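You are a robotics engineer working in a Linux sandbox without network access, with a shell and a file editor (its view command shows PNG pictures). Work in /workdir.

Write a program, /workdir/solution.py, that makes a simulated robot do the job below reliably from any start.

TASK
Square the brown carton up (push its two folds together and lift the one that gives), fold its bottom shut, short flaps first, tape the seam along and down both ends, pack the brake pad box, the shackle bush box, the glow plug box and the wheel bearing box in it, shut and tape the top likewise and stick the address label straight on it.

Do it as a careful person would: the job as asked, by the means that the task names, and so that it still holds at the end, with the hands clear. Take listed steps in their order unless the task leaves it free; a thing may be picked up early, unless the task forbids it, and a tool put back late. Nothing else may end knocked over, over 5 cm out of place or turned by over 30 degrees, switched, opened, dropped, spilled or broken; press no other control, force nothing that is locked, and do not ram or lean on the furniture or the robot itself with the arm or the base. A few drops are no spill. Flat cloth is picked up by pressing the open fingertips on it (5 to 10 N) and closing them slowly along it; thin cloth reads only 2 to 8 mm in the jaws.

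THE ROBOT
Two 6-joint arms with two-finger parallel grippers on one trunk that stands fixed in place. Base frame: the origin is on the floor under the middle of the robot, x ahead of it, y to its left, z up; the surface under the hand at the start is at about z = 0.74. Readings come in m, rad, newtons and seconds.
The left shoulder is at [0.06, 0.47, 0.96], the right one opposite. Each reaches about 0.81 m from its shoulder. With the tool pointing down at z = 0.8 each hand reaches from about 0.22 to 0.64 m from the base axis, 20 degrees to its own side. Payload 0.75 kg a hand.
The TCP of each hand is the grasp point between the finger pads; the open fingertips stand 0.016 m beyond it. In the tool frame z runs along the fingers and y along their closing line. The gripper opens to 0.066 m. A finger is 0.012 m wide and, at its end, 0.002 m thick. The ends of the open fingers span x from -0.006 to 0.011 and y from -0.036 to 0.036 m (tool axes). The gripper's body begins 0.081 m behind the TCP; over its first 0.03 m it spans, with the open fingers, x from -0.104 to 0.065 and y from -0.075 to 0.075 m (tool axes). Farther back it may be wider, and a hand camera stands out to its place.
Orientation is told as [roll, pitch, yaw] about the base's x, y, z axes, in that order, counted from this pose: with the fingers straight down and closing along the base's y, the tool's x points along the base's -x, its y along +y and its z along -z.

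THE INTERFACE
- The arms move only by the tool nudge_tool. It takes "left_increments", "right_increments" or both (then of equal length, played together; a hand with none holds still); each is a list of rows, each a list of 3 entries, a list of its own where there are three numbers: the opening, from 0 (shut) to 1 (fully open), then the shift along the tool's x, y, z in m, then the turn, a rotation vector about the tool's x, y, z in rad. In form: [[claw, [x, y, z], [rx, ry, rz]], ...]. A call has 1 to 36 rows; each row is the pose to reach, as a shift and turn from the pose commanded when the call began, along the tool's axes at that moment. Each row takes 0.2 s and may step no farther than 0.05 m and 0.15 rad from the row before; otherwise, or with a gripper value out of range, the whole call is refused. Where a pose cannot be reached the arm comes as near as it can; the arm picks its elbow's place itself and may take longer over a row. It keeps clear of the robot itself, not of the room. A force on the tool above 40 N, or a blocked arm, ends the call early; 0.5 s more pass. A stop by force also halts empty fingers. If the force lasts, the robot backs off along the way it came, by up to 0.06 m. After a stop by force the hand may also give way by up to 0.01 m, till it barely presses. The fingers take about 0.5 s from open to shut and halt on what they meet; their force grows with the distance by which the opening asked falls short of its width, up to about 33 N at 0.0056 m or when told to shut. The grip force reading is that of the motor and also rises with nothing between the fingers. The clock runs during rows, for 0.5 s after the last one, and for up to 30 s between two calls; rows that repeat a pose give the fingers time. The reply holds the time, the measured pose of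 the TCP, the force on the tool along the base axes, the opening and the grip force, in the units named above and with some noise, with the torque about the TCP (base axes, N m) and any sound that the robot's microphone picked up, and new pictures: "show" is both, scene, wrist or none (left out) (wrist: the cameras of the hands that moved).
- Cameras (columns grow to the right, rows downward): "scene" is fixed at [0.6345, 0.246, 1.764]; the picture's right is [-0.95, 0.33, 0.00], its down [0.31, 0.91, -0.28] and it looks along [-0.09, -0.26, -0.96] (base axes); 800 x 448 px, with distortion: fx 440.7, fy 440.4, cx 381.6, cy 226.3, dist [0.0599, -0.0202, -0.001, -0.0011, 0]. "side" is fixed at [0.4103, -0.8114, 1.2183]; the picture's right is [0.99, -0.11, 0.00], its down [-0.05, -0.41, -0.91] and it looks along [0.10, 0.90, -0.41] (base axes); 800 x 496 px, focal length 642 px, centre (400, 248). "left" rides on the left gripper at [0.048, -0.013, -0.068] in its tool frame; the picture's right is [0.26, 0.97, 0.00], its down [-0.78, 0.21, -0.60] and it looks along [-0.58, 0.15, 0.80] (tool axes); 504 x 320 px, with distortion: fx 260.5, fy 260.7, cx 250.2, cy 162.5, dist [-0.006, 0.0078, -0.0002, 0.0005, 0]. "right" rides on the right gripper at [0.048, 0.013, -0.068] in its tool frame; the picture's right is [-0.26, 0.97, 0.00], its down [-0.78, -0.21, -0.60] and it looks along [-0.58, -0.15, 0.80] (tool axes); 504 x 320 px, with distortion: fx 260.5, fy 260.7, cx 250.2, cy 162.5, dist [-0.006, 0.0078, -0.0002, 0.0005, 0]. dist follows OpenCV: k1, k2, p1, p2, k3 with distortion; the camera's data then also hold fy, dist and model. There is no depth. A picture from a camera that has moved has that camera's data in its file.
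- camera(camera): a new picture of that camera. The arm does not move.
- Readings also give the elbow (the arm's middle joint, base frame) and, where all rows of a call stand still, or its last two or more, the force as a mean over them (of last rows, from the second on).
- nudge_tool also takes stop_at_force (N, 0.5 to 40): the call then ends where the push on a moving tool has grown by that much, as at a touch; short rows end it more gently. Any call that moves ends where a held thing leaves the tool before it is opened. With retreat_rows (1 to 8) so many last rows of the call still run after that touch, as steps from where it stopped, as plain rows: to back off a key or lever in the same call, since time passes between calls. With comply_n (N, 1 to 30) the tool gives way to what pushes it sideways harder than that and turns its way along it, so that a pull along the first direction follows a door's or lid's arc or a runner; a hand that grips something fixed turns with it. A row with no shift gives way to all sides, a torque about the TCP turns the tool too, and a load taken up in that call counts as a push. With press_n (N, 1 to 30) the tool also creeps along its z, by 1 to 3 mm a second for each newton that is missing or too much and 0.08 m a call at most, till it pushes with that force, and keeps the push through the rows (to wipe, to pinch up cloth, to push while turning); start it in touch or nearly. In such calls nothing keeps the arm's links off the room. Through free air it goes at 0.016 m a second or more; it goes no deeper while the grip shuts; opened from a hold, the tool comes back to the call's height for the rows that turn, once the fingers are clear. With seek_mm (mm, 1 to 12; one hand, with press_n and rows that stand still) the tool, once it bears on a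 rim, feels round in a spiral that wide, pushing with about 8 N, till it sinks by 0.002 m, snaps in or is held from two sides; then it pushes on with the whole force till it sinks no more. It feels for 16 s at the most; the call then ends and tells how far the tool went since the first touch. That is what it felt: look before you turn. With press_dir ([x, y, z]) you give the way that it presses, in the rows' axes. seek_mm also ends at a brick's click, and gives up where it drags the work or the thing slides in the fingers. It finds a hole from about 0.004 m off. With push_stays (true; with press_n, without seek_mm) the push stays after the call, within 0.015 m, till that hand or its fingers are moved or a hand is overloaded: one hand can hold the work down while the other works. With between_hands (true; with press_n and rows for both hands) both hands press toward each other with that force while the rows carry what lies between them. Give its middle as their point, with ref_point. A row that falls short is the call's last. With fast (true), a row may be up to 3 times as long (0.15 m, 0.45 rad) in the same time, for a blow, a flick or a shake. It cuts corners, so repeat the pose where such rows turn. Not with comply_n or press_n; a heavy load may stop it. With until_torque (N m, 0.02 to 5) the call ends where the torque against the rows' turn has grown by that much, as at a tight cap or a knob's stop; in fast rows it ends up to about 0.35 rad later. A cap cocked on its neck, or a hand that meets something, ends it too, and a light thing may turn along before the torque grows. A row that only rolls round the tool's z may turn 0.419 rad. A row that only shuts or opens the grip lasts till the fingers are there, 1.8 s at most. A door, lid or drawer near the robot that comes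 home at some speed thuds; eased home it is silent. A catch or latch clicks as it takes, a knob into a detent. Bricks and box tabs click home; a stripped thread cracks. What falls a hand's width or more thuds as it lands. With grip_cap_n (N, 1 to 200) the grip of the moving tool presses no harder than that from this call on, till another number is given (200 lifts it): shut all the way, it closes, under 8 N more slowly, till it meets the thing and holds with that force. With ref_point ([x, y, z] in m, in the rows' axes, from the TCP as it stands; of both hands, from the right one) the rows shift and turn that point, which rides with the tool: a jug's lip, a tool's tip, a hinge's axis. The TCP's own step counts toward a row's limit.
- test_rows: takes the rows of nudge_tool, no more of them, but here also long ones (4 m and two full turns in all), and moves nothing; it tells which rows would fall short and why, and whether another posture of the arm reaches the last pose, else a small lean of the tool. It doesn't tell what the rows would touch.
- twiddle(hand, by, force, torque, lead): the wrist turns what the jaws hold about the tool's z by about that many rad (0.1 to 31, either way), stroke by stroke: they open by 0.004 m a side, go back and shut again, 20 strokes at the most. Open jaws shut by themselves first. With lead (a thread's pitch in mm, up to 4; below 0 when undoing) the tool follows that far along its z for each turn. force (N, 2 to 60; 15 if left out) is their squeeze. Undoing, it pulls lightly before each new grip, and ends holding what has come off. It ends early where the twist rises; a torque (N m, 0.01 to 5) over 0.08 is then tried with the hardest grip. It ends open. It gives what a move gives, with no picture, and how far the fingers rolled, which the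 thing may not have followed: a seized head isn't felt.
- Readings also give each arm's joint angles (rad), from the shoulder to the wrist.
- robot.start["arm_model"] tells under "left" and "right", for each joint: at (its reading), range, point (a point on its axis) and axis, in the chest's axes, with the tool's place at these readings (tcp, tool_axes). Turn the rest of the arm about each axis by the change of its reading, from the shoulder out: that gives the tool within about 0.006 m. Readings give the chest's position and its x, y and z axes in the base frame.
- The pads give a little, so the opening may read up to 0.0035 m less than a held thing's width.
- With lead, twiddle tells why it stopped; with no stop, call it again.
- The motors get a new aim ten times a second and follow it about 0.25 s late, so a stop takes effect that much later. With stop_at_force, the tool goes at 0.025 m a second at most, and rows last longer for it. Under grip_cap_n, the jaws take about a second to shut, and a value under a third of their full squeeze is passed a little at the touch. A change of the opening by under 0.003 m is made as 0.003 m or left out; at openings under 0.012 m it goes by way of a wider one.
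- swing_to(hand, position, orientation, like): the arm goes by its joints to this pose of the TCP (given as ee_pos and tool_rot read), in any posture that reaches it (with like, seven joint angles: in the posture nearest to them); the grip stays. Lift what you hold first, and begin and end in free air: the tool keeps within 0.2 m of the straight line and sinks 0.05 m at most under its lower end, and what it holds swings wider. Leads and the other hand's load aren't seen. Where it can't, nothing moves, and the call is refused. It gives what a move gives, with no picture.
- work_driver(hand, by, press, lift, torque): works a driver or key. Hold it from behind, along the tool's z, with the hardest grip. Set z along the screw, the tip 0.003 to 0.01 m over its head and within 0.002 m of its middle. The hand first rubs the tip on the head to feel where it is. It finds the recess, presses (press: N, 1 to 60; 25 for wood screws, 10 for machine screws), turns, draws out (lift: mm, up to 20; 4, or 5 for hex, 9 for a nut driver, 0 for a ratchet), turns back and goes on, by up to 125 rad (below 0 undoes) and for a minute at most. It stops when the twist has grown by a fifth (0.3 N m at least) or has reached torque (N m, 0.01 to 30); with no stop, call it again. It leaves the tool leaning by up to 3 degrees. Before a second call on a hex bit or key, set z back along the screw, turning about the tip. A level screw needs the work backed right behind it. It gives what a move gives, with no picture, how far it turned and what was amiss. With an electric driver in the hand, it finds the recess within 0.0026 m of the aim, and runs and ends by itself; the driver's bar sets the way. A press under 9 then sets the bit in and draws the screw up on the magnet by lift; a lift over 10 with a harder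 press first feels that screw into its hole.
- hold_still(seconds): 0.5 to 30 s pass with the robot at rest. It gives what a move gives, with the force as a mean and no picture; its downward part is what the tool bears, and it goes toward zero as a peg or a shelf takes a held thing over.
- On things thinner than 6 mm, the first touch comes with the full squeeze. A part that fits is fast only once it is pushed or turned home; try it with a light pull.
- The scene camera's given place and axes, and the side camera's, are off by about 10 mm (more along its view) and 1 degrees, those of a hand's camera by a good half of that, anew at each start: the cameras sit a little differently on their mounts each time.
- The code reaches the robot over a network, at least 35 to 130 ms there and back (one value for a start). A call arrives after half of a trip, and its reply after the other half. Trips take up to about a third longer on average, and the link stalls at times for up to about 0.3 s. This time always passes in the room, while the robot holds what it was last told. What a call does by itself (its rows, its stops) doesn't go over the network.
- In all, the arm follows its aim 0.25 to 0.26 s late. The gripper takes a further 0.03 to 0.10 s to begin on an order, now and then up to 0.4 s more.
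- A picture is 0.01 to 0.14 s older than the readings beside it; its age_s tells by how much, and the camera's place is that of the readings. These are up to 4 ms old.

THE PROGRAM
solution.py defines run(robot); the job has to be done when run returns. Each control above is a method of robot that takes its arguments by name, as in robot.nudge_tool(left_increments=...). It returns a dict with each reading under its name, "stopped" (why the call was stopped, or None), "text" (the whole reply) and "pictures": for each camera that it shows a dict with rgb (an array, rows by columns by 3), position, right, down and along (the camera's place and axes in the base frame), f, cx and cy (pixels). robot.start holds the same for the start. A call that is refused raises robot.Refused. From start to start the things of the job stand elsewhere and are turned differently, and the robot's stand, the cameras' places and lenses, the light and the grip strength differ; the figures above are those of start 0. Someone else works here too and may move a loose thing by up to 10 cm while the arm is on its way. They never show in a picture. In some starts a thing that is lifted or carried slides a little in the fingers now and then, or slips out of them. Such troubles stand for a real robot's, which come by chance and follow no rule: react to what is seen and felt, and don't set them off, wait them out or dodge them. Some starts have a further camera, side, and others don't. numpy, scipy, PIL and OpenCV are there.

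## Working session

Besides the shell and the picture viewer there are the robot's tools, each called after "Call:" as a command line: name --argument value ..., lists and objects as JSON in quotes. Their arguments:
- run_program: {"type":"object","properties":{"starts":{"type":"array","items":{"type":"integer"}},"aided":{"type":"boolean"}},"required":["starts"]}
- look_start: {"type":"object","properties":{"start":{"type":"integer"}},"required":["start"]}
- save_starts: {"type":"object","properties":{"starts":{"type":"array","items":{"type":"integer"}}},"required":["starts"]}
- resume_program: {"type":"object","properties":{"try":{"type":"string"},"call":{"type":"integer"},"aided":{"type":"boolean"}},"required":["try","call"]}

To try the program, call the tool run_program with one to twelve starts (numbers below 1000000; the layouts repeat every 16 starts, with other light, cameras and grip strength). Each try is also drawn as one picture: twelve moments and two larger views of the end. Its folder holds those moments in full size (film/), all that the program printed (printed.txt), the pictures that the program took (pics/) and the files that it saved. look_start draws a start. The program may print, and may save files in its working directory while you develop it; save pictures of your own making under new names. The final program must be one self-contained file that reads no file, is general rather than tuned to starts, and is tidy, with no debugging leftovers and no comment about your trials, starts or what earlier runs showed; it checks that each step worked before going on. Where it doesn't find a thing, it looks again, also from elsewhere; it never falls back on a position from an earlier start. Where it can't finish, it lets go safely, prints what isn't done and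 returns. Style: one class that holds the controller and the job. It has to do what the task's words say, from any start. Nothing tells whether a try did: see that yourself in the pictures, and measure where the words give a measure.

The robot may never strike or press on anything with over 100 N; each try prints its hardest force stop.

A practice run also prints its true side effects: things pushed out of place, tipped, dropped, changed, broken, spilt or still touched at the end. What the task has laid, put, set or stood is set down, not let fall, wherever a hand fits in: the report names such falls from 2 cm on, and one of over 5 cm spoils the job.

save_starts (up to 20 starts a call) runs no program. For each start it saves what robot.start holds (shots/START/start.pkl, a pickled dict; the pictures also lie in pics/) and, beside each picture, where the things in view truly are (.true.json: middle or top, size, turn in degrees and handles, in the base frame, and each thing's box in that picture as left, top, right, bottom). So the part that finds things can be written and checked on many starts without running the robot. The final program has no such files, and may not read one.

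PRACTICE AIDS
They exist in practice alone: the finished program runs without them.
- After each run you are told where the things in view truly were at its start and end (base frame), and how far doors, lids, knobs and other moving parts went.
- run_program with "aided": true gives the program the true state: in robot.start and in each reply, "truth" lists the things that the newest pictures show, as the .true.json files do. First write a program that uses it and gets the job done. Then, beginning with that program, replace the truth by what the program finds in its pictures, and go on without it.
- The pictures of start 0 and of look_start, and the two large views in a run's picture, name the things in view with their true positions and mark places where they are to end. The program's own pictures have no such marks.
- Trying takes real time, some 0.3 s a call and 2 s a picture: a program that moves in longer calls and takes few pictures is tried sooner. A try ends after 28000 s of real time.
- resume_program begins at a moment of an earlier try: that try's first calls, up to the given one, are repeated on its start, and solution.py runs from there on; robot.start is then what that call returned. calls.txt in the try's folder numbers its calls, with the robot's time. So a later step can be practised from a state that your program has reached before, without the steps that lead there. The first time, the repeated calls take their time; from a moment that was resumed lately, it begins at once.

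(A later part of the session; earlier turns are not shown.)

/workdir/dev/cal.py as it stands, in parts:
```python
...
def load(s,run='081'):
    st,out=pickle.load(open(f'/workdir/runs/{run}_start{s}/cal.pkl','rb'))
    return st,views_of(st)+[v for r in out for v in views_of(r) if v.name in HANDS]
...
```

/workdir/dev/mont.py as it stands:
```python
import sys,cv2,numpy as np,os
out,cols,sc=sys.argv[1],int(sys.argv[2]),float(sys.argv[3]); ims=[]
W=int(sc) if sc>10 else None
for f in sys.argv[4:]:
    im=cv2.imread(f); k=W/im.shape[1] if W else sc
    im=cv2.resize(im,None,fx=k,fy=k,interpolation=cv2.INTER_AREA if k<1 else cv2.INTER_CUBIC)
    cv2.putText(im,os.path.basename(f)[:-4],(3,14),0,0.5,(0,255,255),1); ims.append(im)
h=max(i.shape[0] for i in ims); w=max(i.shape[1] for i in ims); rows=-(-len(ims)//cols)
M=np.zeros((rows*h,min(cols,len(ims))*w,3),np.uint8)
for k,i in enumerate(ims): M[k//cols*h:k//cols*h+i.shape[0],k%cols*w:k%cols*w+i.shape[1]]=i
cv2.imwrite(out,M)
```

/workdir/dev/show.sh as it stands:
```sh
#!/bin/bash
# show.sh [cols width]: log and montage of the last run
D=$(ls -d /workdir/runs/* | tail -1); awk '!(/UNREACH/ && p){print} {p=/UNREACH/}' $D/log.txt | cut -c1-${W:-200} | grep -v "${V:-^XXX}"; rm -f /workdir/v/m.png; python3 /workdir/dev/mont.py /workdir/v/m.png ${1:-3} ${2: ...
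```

```bash
cd /workdir; cat src/20_calib.py; cat runs/094_start12/log.txt | cut -c1-220; ls runs/094_start12 | head -50
```

```text
# ---- Calibration from pictures

def camera_pose(view, errors):
    """Where a camera truly was, given the errors of its arm's joints and of its mount."""
    if view.name not in HANDS:
        return view.position + errors[6:9], spin(errors[9:]) @ view.axes
    p, R = forward(view.name, view.joints + errors[:6])
    return p + R @ (view.mount[0] + errors[6:9]), R @ spin(errors[9:]) @ view.mount[1]


def rays(points, axes):
    d = np.c_[points, np.ones(len(points))] @ np.swapaxes(axes, -1, -2)
    return d / np.linalg.norm(d, axis=1, keepdims=True)


def features(view, mask):
    grey = cv2.createCLAHE(2, (4, 4)).apply(cv2.cvtColor(view.rgb, cv2.COLOR_RGB2GRAY))
    keys, words = cv2.SIFT_create(1500, 4, 0.02, enable_precise_upscale=True).detectAndCompute(grey, mask)
    if len(keys) < 2:
        return np.zeros((2, 2)), np.zeros((2, 128), np.float32)
    points = cv2.undistortPoints(np.array([k.pt for k in keys])[:, None], view.K, view.dist)[:, 0]
    return points, np.sqrt(words / np.maximum(words.sum(1, keepdims=True), 1))


def match(one, other, seen, known):
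    """Index pairs of the features that two views share."""
    likeness = seen[1] @ known[1].T
    a, b = np.arange(len(likeness)), likeness.argmax(1)
    best, good = likeness[a, b], likeness.argmax(0)[b] == a
    likeness[a, b] = 0
    good &= 1 - best < 0.64 * (1 - likeness.max(1))
    skew = np.cross(rays(seen[0], one.axes), rays(known[0][b], other.axes)) @ unit(one.position - other.position)
    pairs = np.c_[a, b][good & (np.abs(skew) < 0.2)]
    if len(pairs) >= 12:
        _, kept = cv2.findEssentialMat(seen[0][pairs[:, 0]], known[0][pairs[:, 1]], np.eye(3), cv2.RANSAC, 0.999, 0.005)
        if kept is not None and kept.sum() >= 12:
            return pairs[kept[:, 0] > 0]
    return pairs[:0]


def tracks(views, masks):
    """Sightings (view, landmark, image point) of the landmarks that three or more views share."""
    found = [features(v, masks.get(v.name)) for v in views]
    first = np.cumsum([0] + [len(f[0]) for f in found])
    links = np.vstack([match(views[i], views[j], found[i], found[j]) + first[[i, j]]
                       for i in range(len(views)) for j in range(i)])
    graph = coo_matrix((np.ones(len(links)), links.T), shape=(first[-1], first[-1]))
    mark = connected_components(graph, directed=False)[1]
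    view = np.repeat(np.arange(len(views)), np.diff(first))
    count = np.bincount(mark)
    keep = ((count >= 3) & (count == np.bincount(np.unique(np.c_[mark, view], axis=0)[:, 0])))[mark]
    return view[keep], np.unique(mark[keep], return_inverse=True)[1], np.vstack([f[0] for f in found])[keep]


def adjust(views, view, mark, seen):
    """Bundle adjustment: the errors of every camera, and what is left of each sighting's miss (px)."""
    def per_mark(values):
        total = np.zeros((mark.max() + 1,) + values.shape[1:])
        np.add.at(total, mark, values)
        return total

    slots = [CAMERAS.index(v.name) for v in views]
    prior = np.array(2 * WRIST_PRIOR + 2 * FIXED_PRIOR) ** -2
    focal = np.array([v.K[0, 0] for v in views])[view]
    errors = np.zeros((4, 12))
    ray = np.vstack([rays(seen[view == i], v.axes) for i, v in enumerate(views)])
    across = np.eye(3) - ray[:, :, None] * ray[:, None]
    origin = np.array([v.position for v in views])[view, :, None]
    marks = np.linalg.solve(per_mark(across) + 1e-6 * np.eye(3), per_mark(across @ origin))[..., 0]
    for slack in np.repeat([30, 15, 8, 4, 2, 1, 1, 1], 3):
        P, R = map(np.array, zip(*[camera_pose(v, errors[k]) for v, k in zip(views, slots)]))
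        effect = np.zeros((len(views), 6, 48))
        for i, (v, k) in enumerate(zip(views, slots)):
            for j in range(12):
                p, axes = camera_pose(v, errors[k] + 1e-5 * np.eye(12)[j])
                effect[i, :, 12 * k + j] = np.r_[p - P[i], rotvec(axes @ R[i].T)] / 1e-5
        offset = marks[mark] - P[view]
        local = np.einsum("nji,nj->ni", R[view], offset)
        depth = np.maximum(local[:, 2:], 0.05)
        miss = (local[:, :2] / depth - seen) * focal[:, None]
        size = np.linalg.norm(miss, axis=1)
        weight = 2 * (local[:, 2] > 0.05) / np.hypot(1, size / slack)
        slope = np.concatenate([np.tile(np.eye(2), (len(view), 1, 1)), -(local[:, :2] / depth)[..., None]], 2)
        by_mark = slope @ R[view].transpose(0, 2, 1) * (weight * focal / depth[:, 0])[:, None, None]
        by_error = np.concatenate([-by_mark, np.cross(by_mark, offset[:, None])], 2) @ effect[view]
        miss, back = (miss * weight[:, None])[..., None], by_mark.transpose(0, 2, 1)
        inverse = np.linalg.inv(per_mark(back @ by_mark) + 100 * np.eye(3))
        mixed, pull = per_mark(back @ by_error), per_mark(back @ miss)
        J, W = by_error.reshape(-1, 48), mixed.reshape(-1, 48)
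        change = np.linalg.solve(J.T @ J + np.diag(prior) - W.T @ (inverse @ mixed).reshape(-1, 48),
                                 W.T @ (inverse @ pull).ravel() - J.T @ miss.ravel() - prior * errors.ravel())
        errors += change.reshape(4, 12)
        marks -= (inverse @ (pull + (mixed @ change)[..., None]))[..., 0]
    return dict(zip(CAMERAS, errors)), size

196 t366 flip l:[0.424,0.007,0.966] e[1,-4,4] F[-7,4,-2] o0.000 r:[0.35,-0.289,0.961] e[-2,0,-3] F[1,0,0] o0.066
197 t367 flip l:[0.409,-0.044,0.867] e[-1,0,5] F[-6,6,1] o0.000 r:[0.365,-0.235,0.861] e[0,0,0] F[-3,-2,3] o0.066
198 t369 flip l:[0.411,-0.048,0.862] e[2,-1,0] F[-3,28,1] o0.000 r:[0.367,-0.233,0.861] e[2,-2,-1] F[-9,-22,4] o0.066
199 t372 flip l:[0.388,-0.006,0.927] e[3,-1,-2] F[8,10,-3] o0.000 r:[0.387,-0.195,0.927] e[2,-1,0] F[-4,-18,2] o0.066
     carton [ 0.387 -0.102  0.929] long [1. 0. 0.] up [ 0.   -0.07 -1.  ] shear 87.4 bb=90 fb=90 lb=90 rb=90 bt=1 ft=0 res 0.001
202 t384 flip l:[0.383,-0.008,0.928] e[-2,-3,-1] F[4,15,-2] o0.000 r:[0.387,-0.199,0.922] e[2,-2,-1] F[7,-19,-2] o0.066
     carton [ 0.372 -0.105  0.888] long [-0.88  0.02  0.47] up [0.47 0.03 0.88] shear 87.4 bb=90 fb=90 lb=90 rb=90 bt=1 ft=0 rt=-0 res 0.001
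204 t387 flip l:[0.384,-0.008,0.855] e[-1,-4,1] F[1,15,2] o0.000 r:[0.387,-0.2,0.849] e[2,-3,-2] F[-3,-20,1] o0.066
     carton [ 0.395 -0.104  0.797] long [-1.    0.01  0.  ] up [ 0.   -0.01  1.  ] shear 87.4 bb=90 fb=90 lb=90 rb=90 bt=1 ft=0 lt=-0 rt=-0 res 0.001
206 t389 flip l:[0.385,-0.008,0.85] e[0,-4,8] F[-3,27,13] o0.000 r:[0.388,-0.199,0.845] e[3,-2,6] F[-8,-32,17] o0.066
     carton [ 0.396 -0.104  0.792] long [-1.    0.01 -0.  ] up [-0.  0.  1.] shear 87.4 bb=90 fb=90 lb=90 rb=90 bt=1 ft=0 lt=-0 rt=-0 res 0.001
208 t391 flip l:[0.386,0.052,0.96] e[1,-4,1] F[0,0,-3] o0.000 r:[0.387,-0.258,0.955] e[2,-1,-1] F[-1,0,-4] o0.066
211 t402 park l:[0.365,0.173,1.082] e[0,-2,2] F[2,-2,-2] o0.066 r:[0.365,-0.445,1.083] e[0,0,3] F[1,0,-3] o0.066
     carton [ 0.394 -0.103  0.793] long [-1. -0. -0.] up [-0. -0.  1.] shear 87.4 bt=1 ft=0 lt=-0 rt=-0 res 0.001
SAVED 215
217 t411 spread l:[0.397,-0.046,0.966] e[2,-3,2] F[-6,8,-2] o0.000 r:[0.397,-0.162,0.966] e[3,2,2] F[-1,-1,1] o0.000
218 t412 spread l:[0.398,-0.048,0.91] e[3,-5,3] F[2,-2,4] o0.000 r:[0.395,-0.162,0.912] e[0,2,4] F[1,1,5] o0.000
219 t417 spread l:[0.393,0.036,0.847] e[-1,-4,0] F[0,-1,6] o0.000 r:[0.393,-0.243,0.845] e[-2,4,-2] F[0,2,6] o0.000
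     carton [ 0.39  -0.104  0.792] long [-1.   -0.01  0.  ] up [0. 0. 1.] shear 87.4 bb=90 fb=90 rb=90 bt=-104 ft=-105 lt=-0 rt=-0 res 0.001
221 t419 spread l:[0.394,0.029,0.97] e[0,-3,2] F[1,-1,-2] o0.000 r:[0.395,-0.238,0.969] e[1,0,1] F[0,0,-3] o0.000
223 t428 park l:[0.364,0.173,1.083] e[-1,-2,3] F[0,-1,-2] o0.066 r:[0.366,-0.445,1.081] e[1,0,1] F[0,1,-4] o0.066
     carton [ 0.394 -0.104  0.793] long [-1.   -0.01  0.  ] up [ 0. -0.  1.] shear 87.4 bt=-54 ft=-55 rt=-0 res 0.001
SAVED 227
calls.txt
film
film.png
log.txt
p200_side.jpg
p203_side.jpg
p205_side.jpg
p207_side.jpg
p215_scene.jpg
p220_side.jpg
p227_scene.jpg
pics
printed.txt
rec215_upright.pkl
rec227_upright.pkl
solution.py
state215.pkl
state227.pkl
```

```bash
cd /workdir; bash dev/show.sh 4 450 > /dev/null; cat dev/lay.py; python3 dev/lay.py 2>&1 | head -40
```

```text
import json,glob,numpy as np
def truth(s):
    T={}
    for f in glob.glob(f'/workdir/shots/{s}/pics/*.true.json'):
        d=json.load(open(f))
        for t in (d if isinstance(d,list) else d.get('things',d)): T[t['name']]=t
    return T
def flat(T):
    if 'brown carton' in T:
        t=T['brown carton']; a=np.radians(t['yaw']); u=-np.array([np.cos(a),np.sin(a),0]); return np.array(t['centre'])+0.11*u,u
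    l=np.array(T['brown carton left wall']['centre']); r=np.array(T['brown carton back wall']['centre']); u=(l-r)*[1,1,0]; u/=np.linalg.norm(u); return l+0.075*u,u
if __name__=='__main__':
    import cv2
    ims=[]
    for s in range(16):
        T=truth(s); LF,u=flat(T); v=np.cross(u,[0,0,1]); im=np.full((240,400,3),255,np.uint8)
        px=lambda p:(int((0.5-p[1])*330),int((0.85-p[0])*330))
        def rect(c,a,b,col): cv2.polylines(im,[np.array([px(c+i*a+j*b) for i,j in((1,1),(1,-1),(-1,-1),(-1,1))])],1,col,1,16)
        for y in np.arange(-0.6,0.5,0.1): cv2.line(im,px([0,y]),px([1,y]),(200,200,200) if abs(y)>.01 else (120,120,120))
        for x in np.arange(0.2,0.9,0.1): cv2.line(im,px([x,-1]),px([x,1]),(200,200,200) if abs(x-0.4)>.01 else (120,120,120))
        rect(LF-0.185*u,0.185*u,0.125*v,(0,80,160))
        for n,t in T.items():
            if 'size' in t and 'centre' in t and not n.startswith('brown'):
                a=np.radians(t['yaw']); e=np.array([np.cos(a),np.sin(a),0]); rect(np.array(t['centre']),e*t['size'][0]/2,np.cross(e,[0,0,1])*t['size'][1]/2,(0,0,255) if 'gun' in n else (0,140,0) if 'box' in n else (0,0,0))
        cv2.putText(im,str(s),(3,15),0,0.5,(0,0,0)); ims.append(im)
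    cv2.imwrite('/workdir/v/m.png',np.vstack([np.hstack(ims[i*4:i*4+4]) for i in range(4)]))
```

View /workdir/v/m.png

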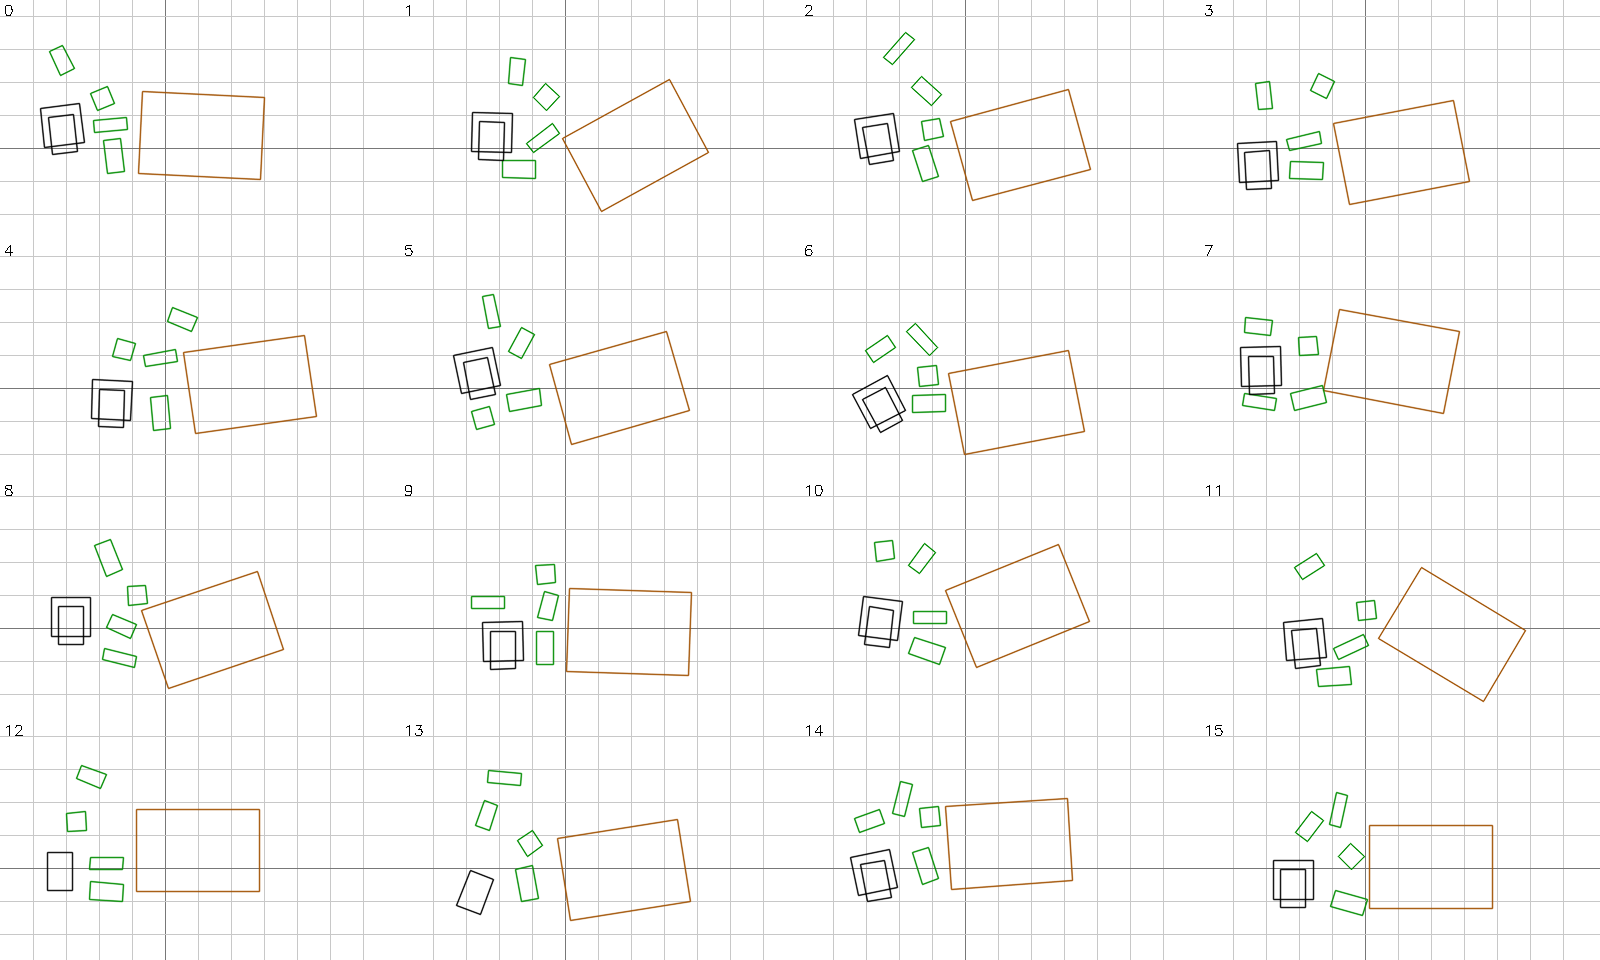

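```bash
cd /workdir; bash dev/show.sh 3 620 > /dev/null; python3 - <<'E'
import json
d=json.load(open('/workdir/shots/12/pics/000_scene.true.json')) if False else None
import glob
for f in sorted(glob.glob('/workdir/shots/0/pics/*scene.true.json')):
    d=json.load(open(f))
    for t in (d if isinstance(d,list) else d.get('things',d)): print({k:v for k,v in t.items() if k!='box'})
E
```

```text
{'name': 'brown carton', 'centre': [0.443, -0.035, 0.742], 'size': [0.22, 0.101, 0.004], 'yaw': -93.0, 'tilt': 0, 'foot_top_z': [0.74, 0.743]}
{'name': 'brake pad box', 'centre': [0.378, 0.154, 0.759], 'size': [0.1, 0.052, 0.038], 'yaw': -174.0, 'tilt': 0, 'foot_top_z': [0.74, 0.778]}
{'name': 'brown carton inside', 'top': [0.398, -0.033, 0.818], 'size': [0.208, 0.138], 'yaw': -93.0}
{'name': 'shackle bush box', 'centre': [0.668, 0.313, 0.76], 'size': [0.08, 0.044, 0.04], 'yaw': -154.0, 'tilt': 0, 'foot_top_z': [0.74, 0.78]}
{'name': 'glow plug box', 'centre': [0.472, 0.165, 0.752], 'size': [0.1, 0.036, 0.024], 'yaw': -85.0, 'tilt': 0, 'foot_top_z': [0.74, 0.764]}
{'name': 'wheel bearing box', 'centre': [0.551, 0.189, 0.751], 'size': [0.056, 0.056, 0.022], 'yaw': 22.0, 'tilt': 0, 'foot_top_z': [0.74, 0.762]}
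{'name': 'address label', 'centre': [0.443, 0.309, 0.815], 'size': [0.076, 0.114, 0.0], 'yaw': -83.0, 'tilt': 0, 'foot_top_z': [0.814, 0.816]}
{'name': 'label feeder', 'centre': [0.469, 0.312, 0.777], 'size': [0.12, 0.118, 0.075], 'yaw': -83.0, 'tilt': 0, 'foot_top_z': [0.74, 0.815]}
{'name': 'brown carton back bottom flap', 'centre': [0.346, -0.18, 0.751], 'handles': [[0.315, -0.214, 0.751]], 'moves': 'turns', 'axis': [-0.05, -1.0, 0.0], 'pivot': [0.385, -0.182, 0.751], 'now': 0.0, 'shut_open': [90.0, 0.0]}
{'name': 'brown carton front bottom flap', 'centre': [0.354, -0.03, 0.742], 'handles': [[0.326, 0.007, 0.742]], 'moves': 'turns', 'axis': [0.05, 1.0, 0.0], 'pivot': [0.392, -0.032, 0.742], 'now': 0.0, 'shut_open': [90.0, 0.0]}
{'name': 'brown carton left bottom flap', 'centre': [0.36, 0.004, 0.748], 'handles': [[0.329, -0.018, 0.749]], 'moves': 'turns', 'axis': [-0.05, -1.0, 0.03], 'pivot': [0.398, 0.002, 0.748], 'now': 0.0, 'shut_open': [90.0, 0.0]}
{'name': 'brown carton right bottom flap', 'centre': [0.349, -0.215, 0.744], 'handles': [[0.32, -0.19, 0.744]], 'moves': 'turns', 'axis': [0.05, 1.0, -0.03], 'pivot': [0.387, -0.217, 0.744], 'now': -0.0, 'shut_open': [90.0, 0.0]}
{'name': 'brown carton back wall', 'centre': [0.435, -0.185, 0.751], 'moves': 'turns', 'axis': [-1.0, 0.05, 0.0], 'pivot': [0.429, -0.295, 0.749], 'now': 178.0, 'shut_open': [90.0, 0.0]}
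{'name': 'brown carton left wall', 'centre': [0.445, 0.0, 0.748], 'moves': 'turns', 'axis': [-1.0, 0.05, 0.0], 'pivot': [0.441, -0.075, 0.749], 'now': 2.0, 'shut_open': [90.0, 0.0]}
{'name': 'brown carton right wall', 'centre': [0.433, -0.22, 0.744], 'moves': 'turns', 'axis': [-1.0, 0.05, 0.0], 'pivot': [0.437, -0.145, 0.743], 'now': 2.0, 'shut_open': [90.0, 0.0]}
{'name': 'brown carton back top flap', 'centre': [0.524, -0.189, 0.751], 'handles': [[0.554, -0.191, 0.751]], 'moves': 'turns', 'axis': [0.05, 1.0, 0.0], 'pivot': [0.486, -0.187, 0.751], 'now': 0.0, 'shut_open': [90.0, 0.0]}
```

View /workdir/v/m.png

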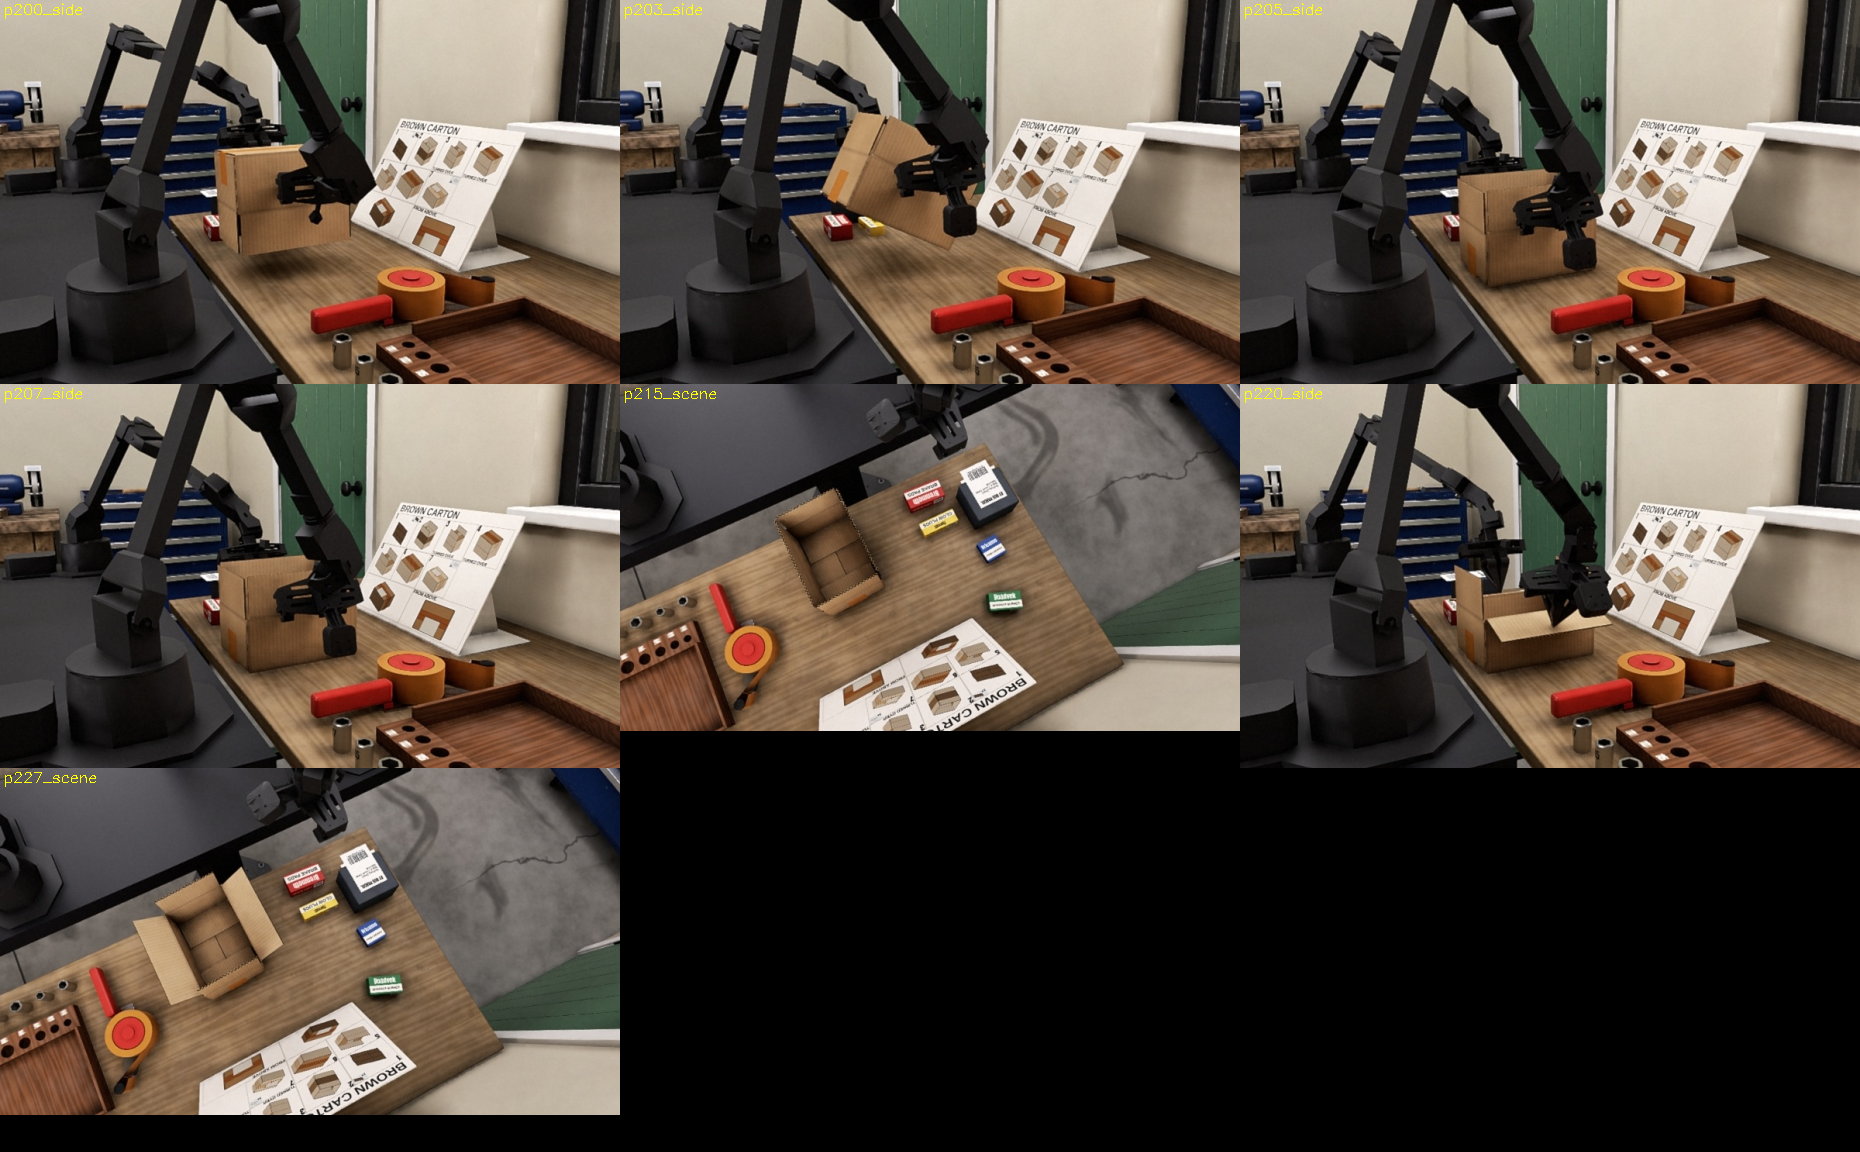

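```bash
cd /workdir; python3 - <<'E'
import pickle,sys,cv2,numpy as np
sys.path.insert(0,'dev')
from devjob import *
r=pickle.load(open('runs/094_start12/rec227_upright.pkl','rb'))
for n,t in r['known'].items():
    if 'flap' not in n and 'wall' not in n: print({k:v for k,v in t.items() if k!='box'})
print([ (v.name,v.rgb.shape) for v in r['views']])
E
python3 dev/crop.py 600 runs/094_start12/p220_side.jpg:460:180:90 runs/094_start12/p207_side.jpg:430:270:90 runs/094_start12/p227_scene.jpg:385:40:60; cat dev/crop.py
```

```text
{'name': 'brown carton', 'centre': [0.398, -0.181, 0.792], 'size': [0.22, 0.101, 0.004], 'yaw': -179.0, 'tilt': 90, 'foot_top_z': [0.742, 0.843]}
{'name': 'brake pad box', 'centre': [0.33, 0.177, 0.759], 'size': [0.1, 0.052, 0.038], 'yaw': -94.0, 'tilt': 0, 'foot_top_z': [0.74, 0.778]}
{'name': 'brown carton inside', 'top': [0.397, -0.104, 0.748], 'size': [0.208, 0.138], 'yaw': -179.0}
{'name': 'shackle bush box', 'centre': [0.678, 0.224, 0.76], 'size': [0.08, 0.044, 0.04], 'yaw': 68.0, 'tilt': 0, 'foot_top_z': [0.74, 0.78]}
{'name': 'glow plug box', 'centre': [0.415, 0.177, 0.752], 'size': [0.1, 0.036, 0.024], 'yaw': -91.0, 'tilt': 0, 'foot_top_z': [0.74, 0.764]}
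{'name': 'wheel bearing box', 'centre': [0.542, 0.268, 0.751], 'size': [0.056, 0.056, 0.022], 'yaw': 94.0, 'tilt': 0, 'foot_top_z': [0.74, 0.762]}
{'name': 'address label', 'centre': [0.39, 0.317, 0.815], 'size': [0.076, 0.114, 0.0], 'yaw': -90.0, 'tilt': 0, 'foot_top_z': [0.814, 0.816]}
{'name': 'label feeder', 'centre': [0.416, 0.317, 0.777], 'size': [0.12, 0.118, 0.075], 'yaw': -90.0, 'tilt': 0, 'foot_top_z': [0.74, 0.815]}
{'name': 'leaflet', 'centre': [0.774, -0.075, 0.873], 'size': [0.42, 0.193, 0.265], 'yaw': -90.0, 'tilt': 0, 'foot_top_z': [0.74, 1.005]}
{'name': 'seventeen millimetre socket', 'centre': [0.317, -0.479, 0.76], 'size': [0.025, 0.025, 0.04], 'yaw': -90.0, 'tilt': 0, 'foot_top_z': [0.74, 0.78]}
{'name': 'fifteen millimetre socket', 'centre': [0.317, -0.535, 0.76], 'size': [0.022, 0.022, 0.039], 'yaw': -90.0, 'tilt': 0, 'foot_top_z': [0.74, 0.779]}
{'name': 'red tape gun', 'centre': [0.463, -0.385, 0.769], 'size': [0.307, 0.125, 0.058], 'yaw': 0.0, 'tilt': 0, 'foot_top_z': [0.74, 0.798], 'handles': [[0.37, -0.402, 0.769]]}
{'name': 'nineteen millimetre socket', 'centre': [0.317, -0.591, 0.761], 'size': [0.028, 0.028, 0.042], 'yaw': -90.0, 'tilt': 0, 'foot_top_z': [0.74, 0.782]}
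{'name': 'thirteen millimetre socket', 'centre': [0.317, -0.647, 0.759], 'size': [0.019, 0.019, 0.038], 'yaw': -90.0, 'tilt': 0, 'foot_top_z': [0.74, 0.778]}
[('left', (320, 504, 3)), ('right', (320, 504, 3)), ('scene', (448, 800, 3)), ('side', (496, 800, 3))]
import sys,cv2,numpy as np
# crop.py size file:x:y:halfwidth ...
S=int(sys.argv[1]); ims=[]
for a in sys.argv[2:]:
    f,x,y,r=a.split(':'); x,y,r=int(x),int(y),int(r); im=cv2.imread(__import__("glob").glob(f)[0])
    c=cv2.getRectSubPix(im,(2*r,2*r),(x,y)); c=cv2.resize(c,(S,S),interpolation=cv2.INTER_CUBIC); ims.append((255*(c/255.)**0.7).astype(np.uint8))
n=max(1,1600//S); ims+= [ims[0]*0]*(-len(ims)%n if len(ims)>n else 0)
cv2.imwrite('/workdir/v/m.png',np.vstack([np.hstack(ims[i:i+n]) for i in range(0,len(ims),n)]))
```

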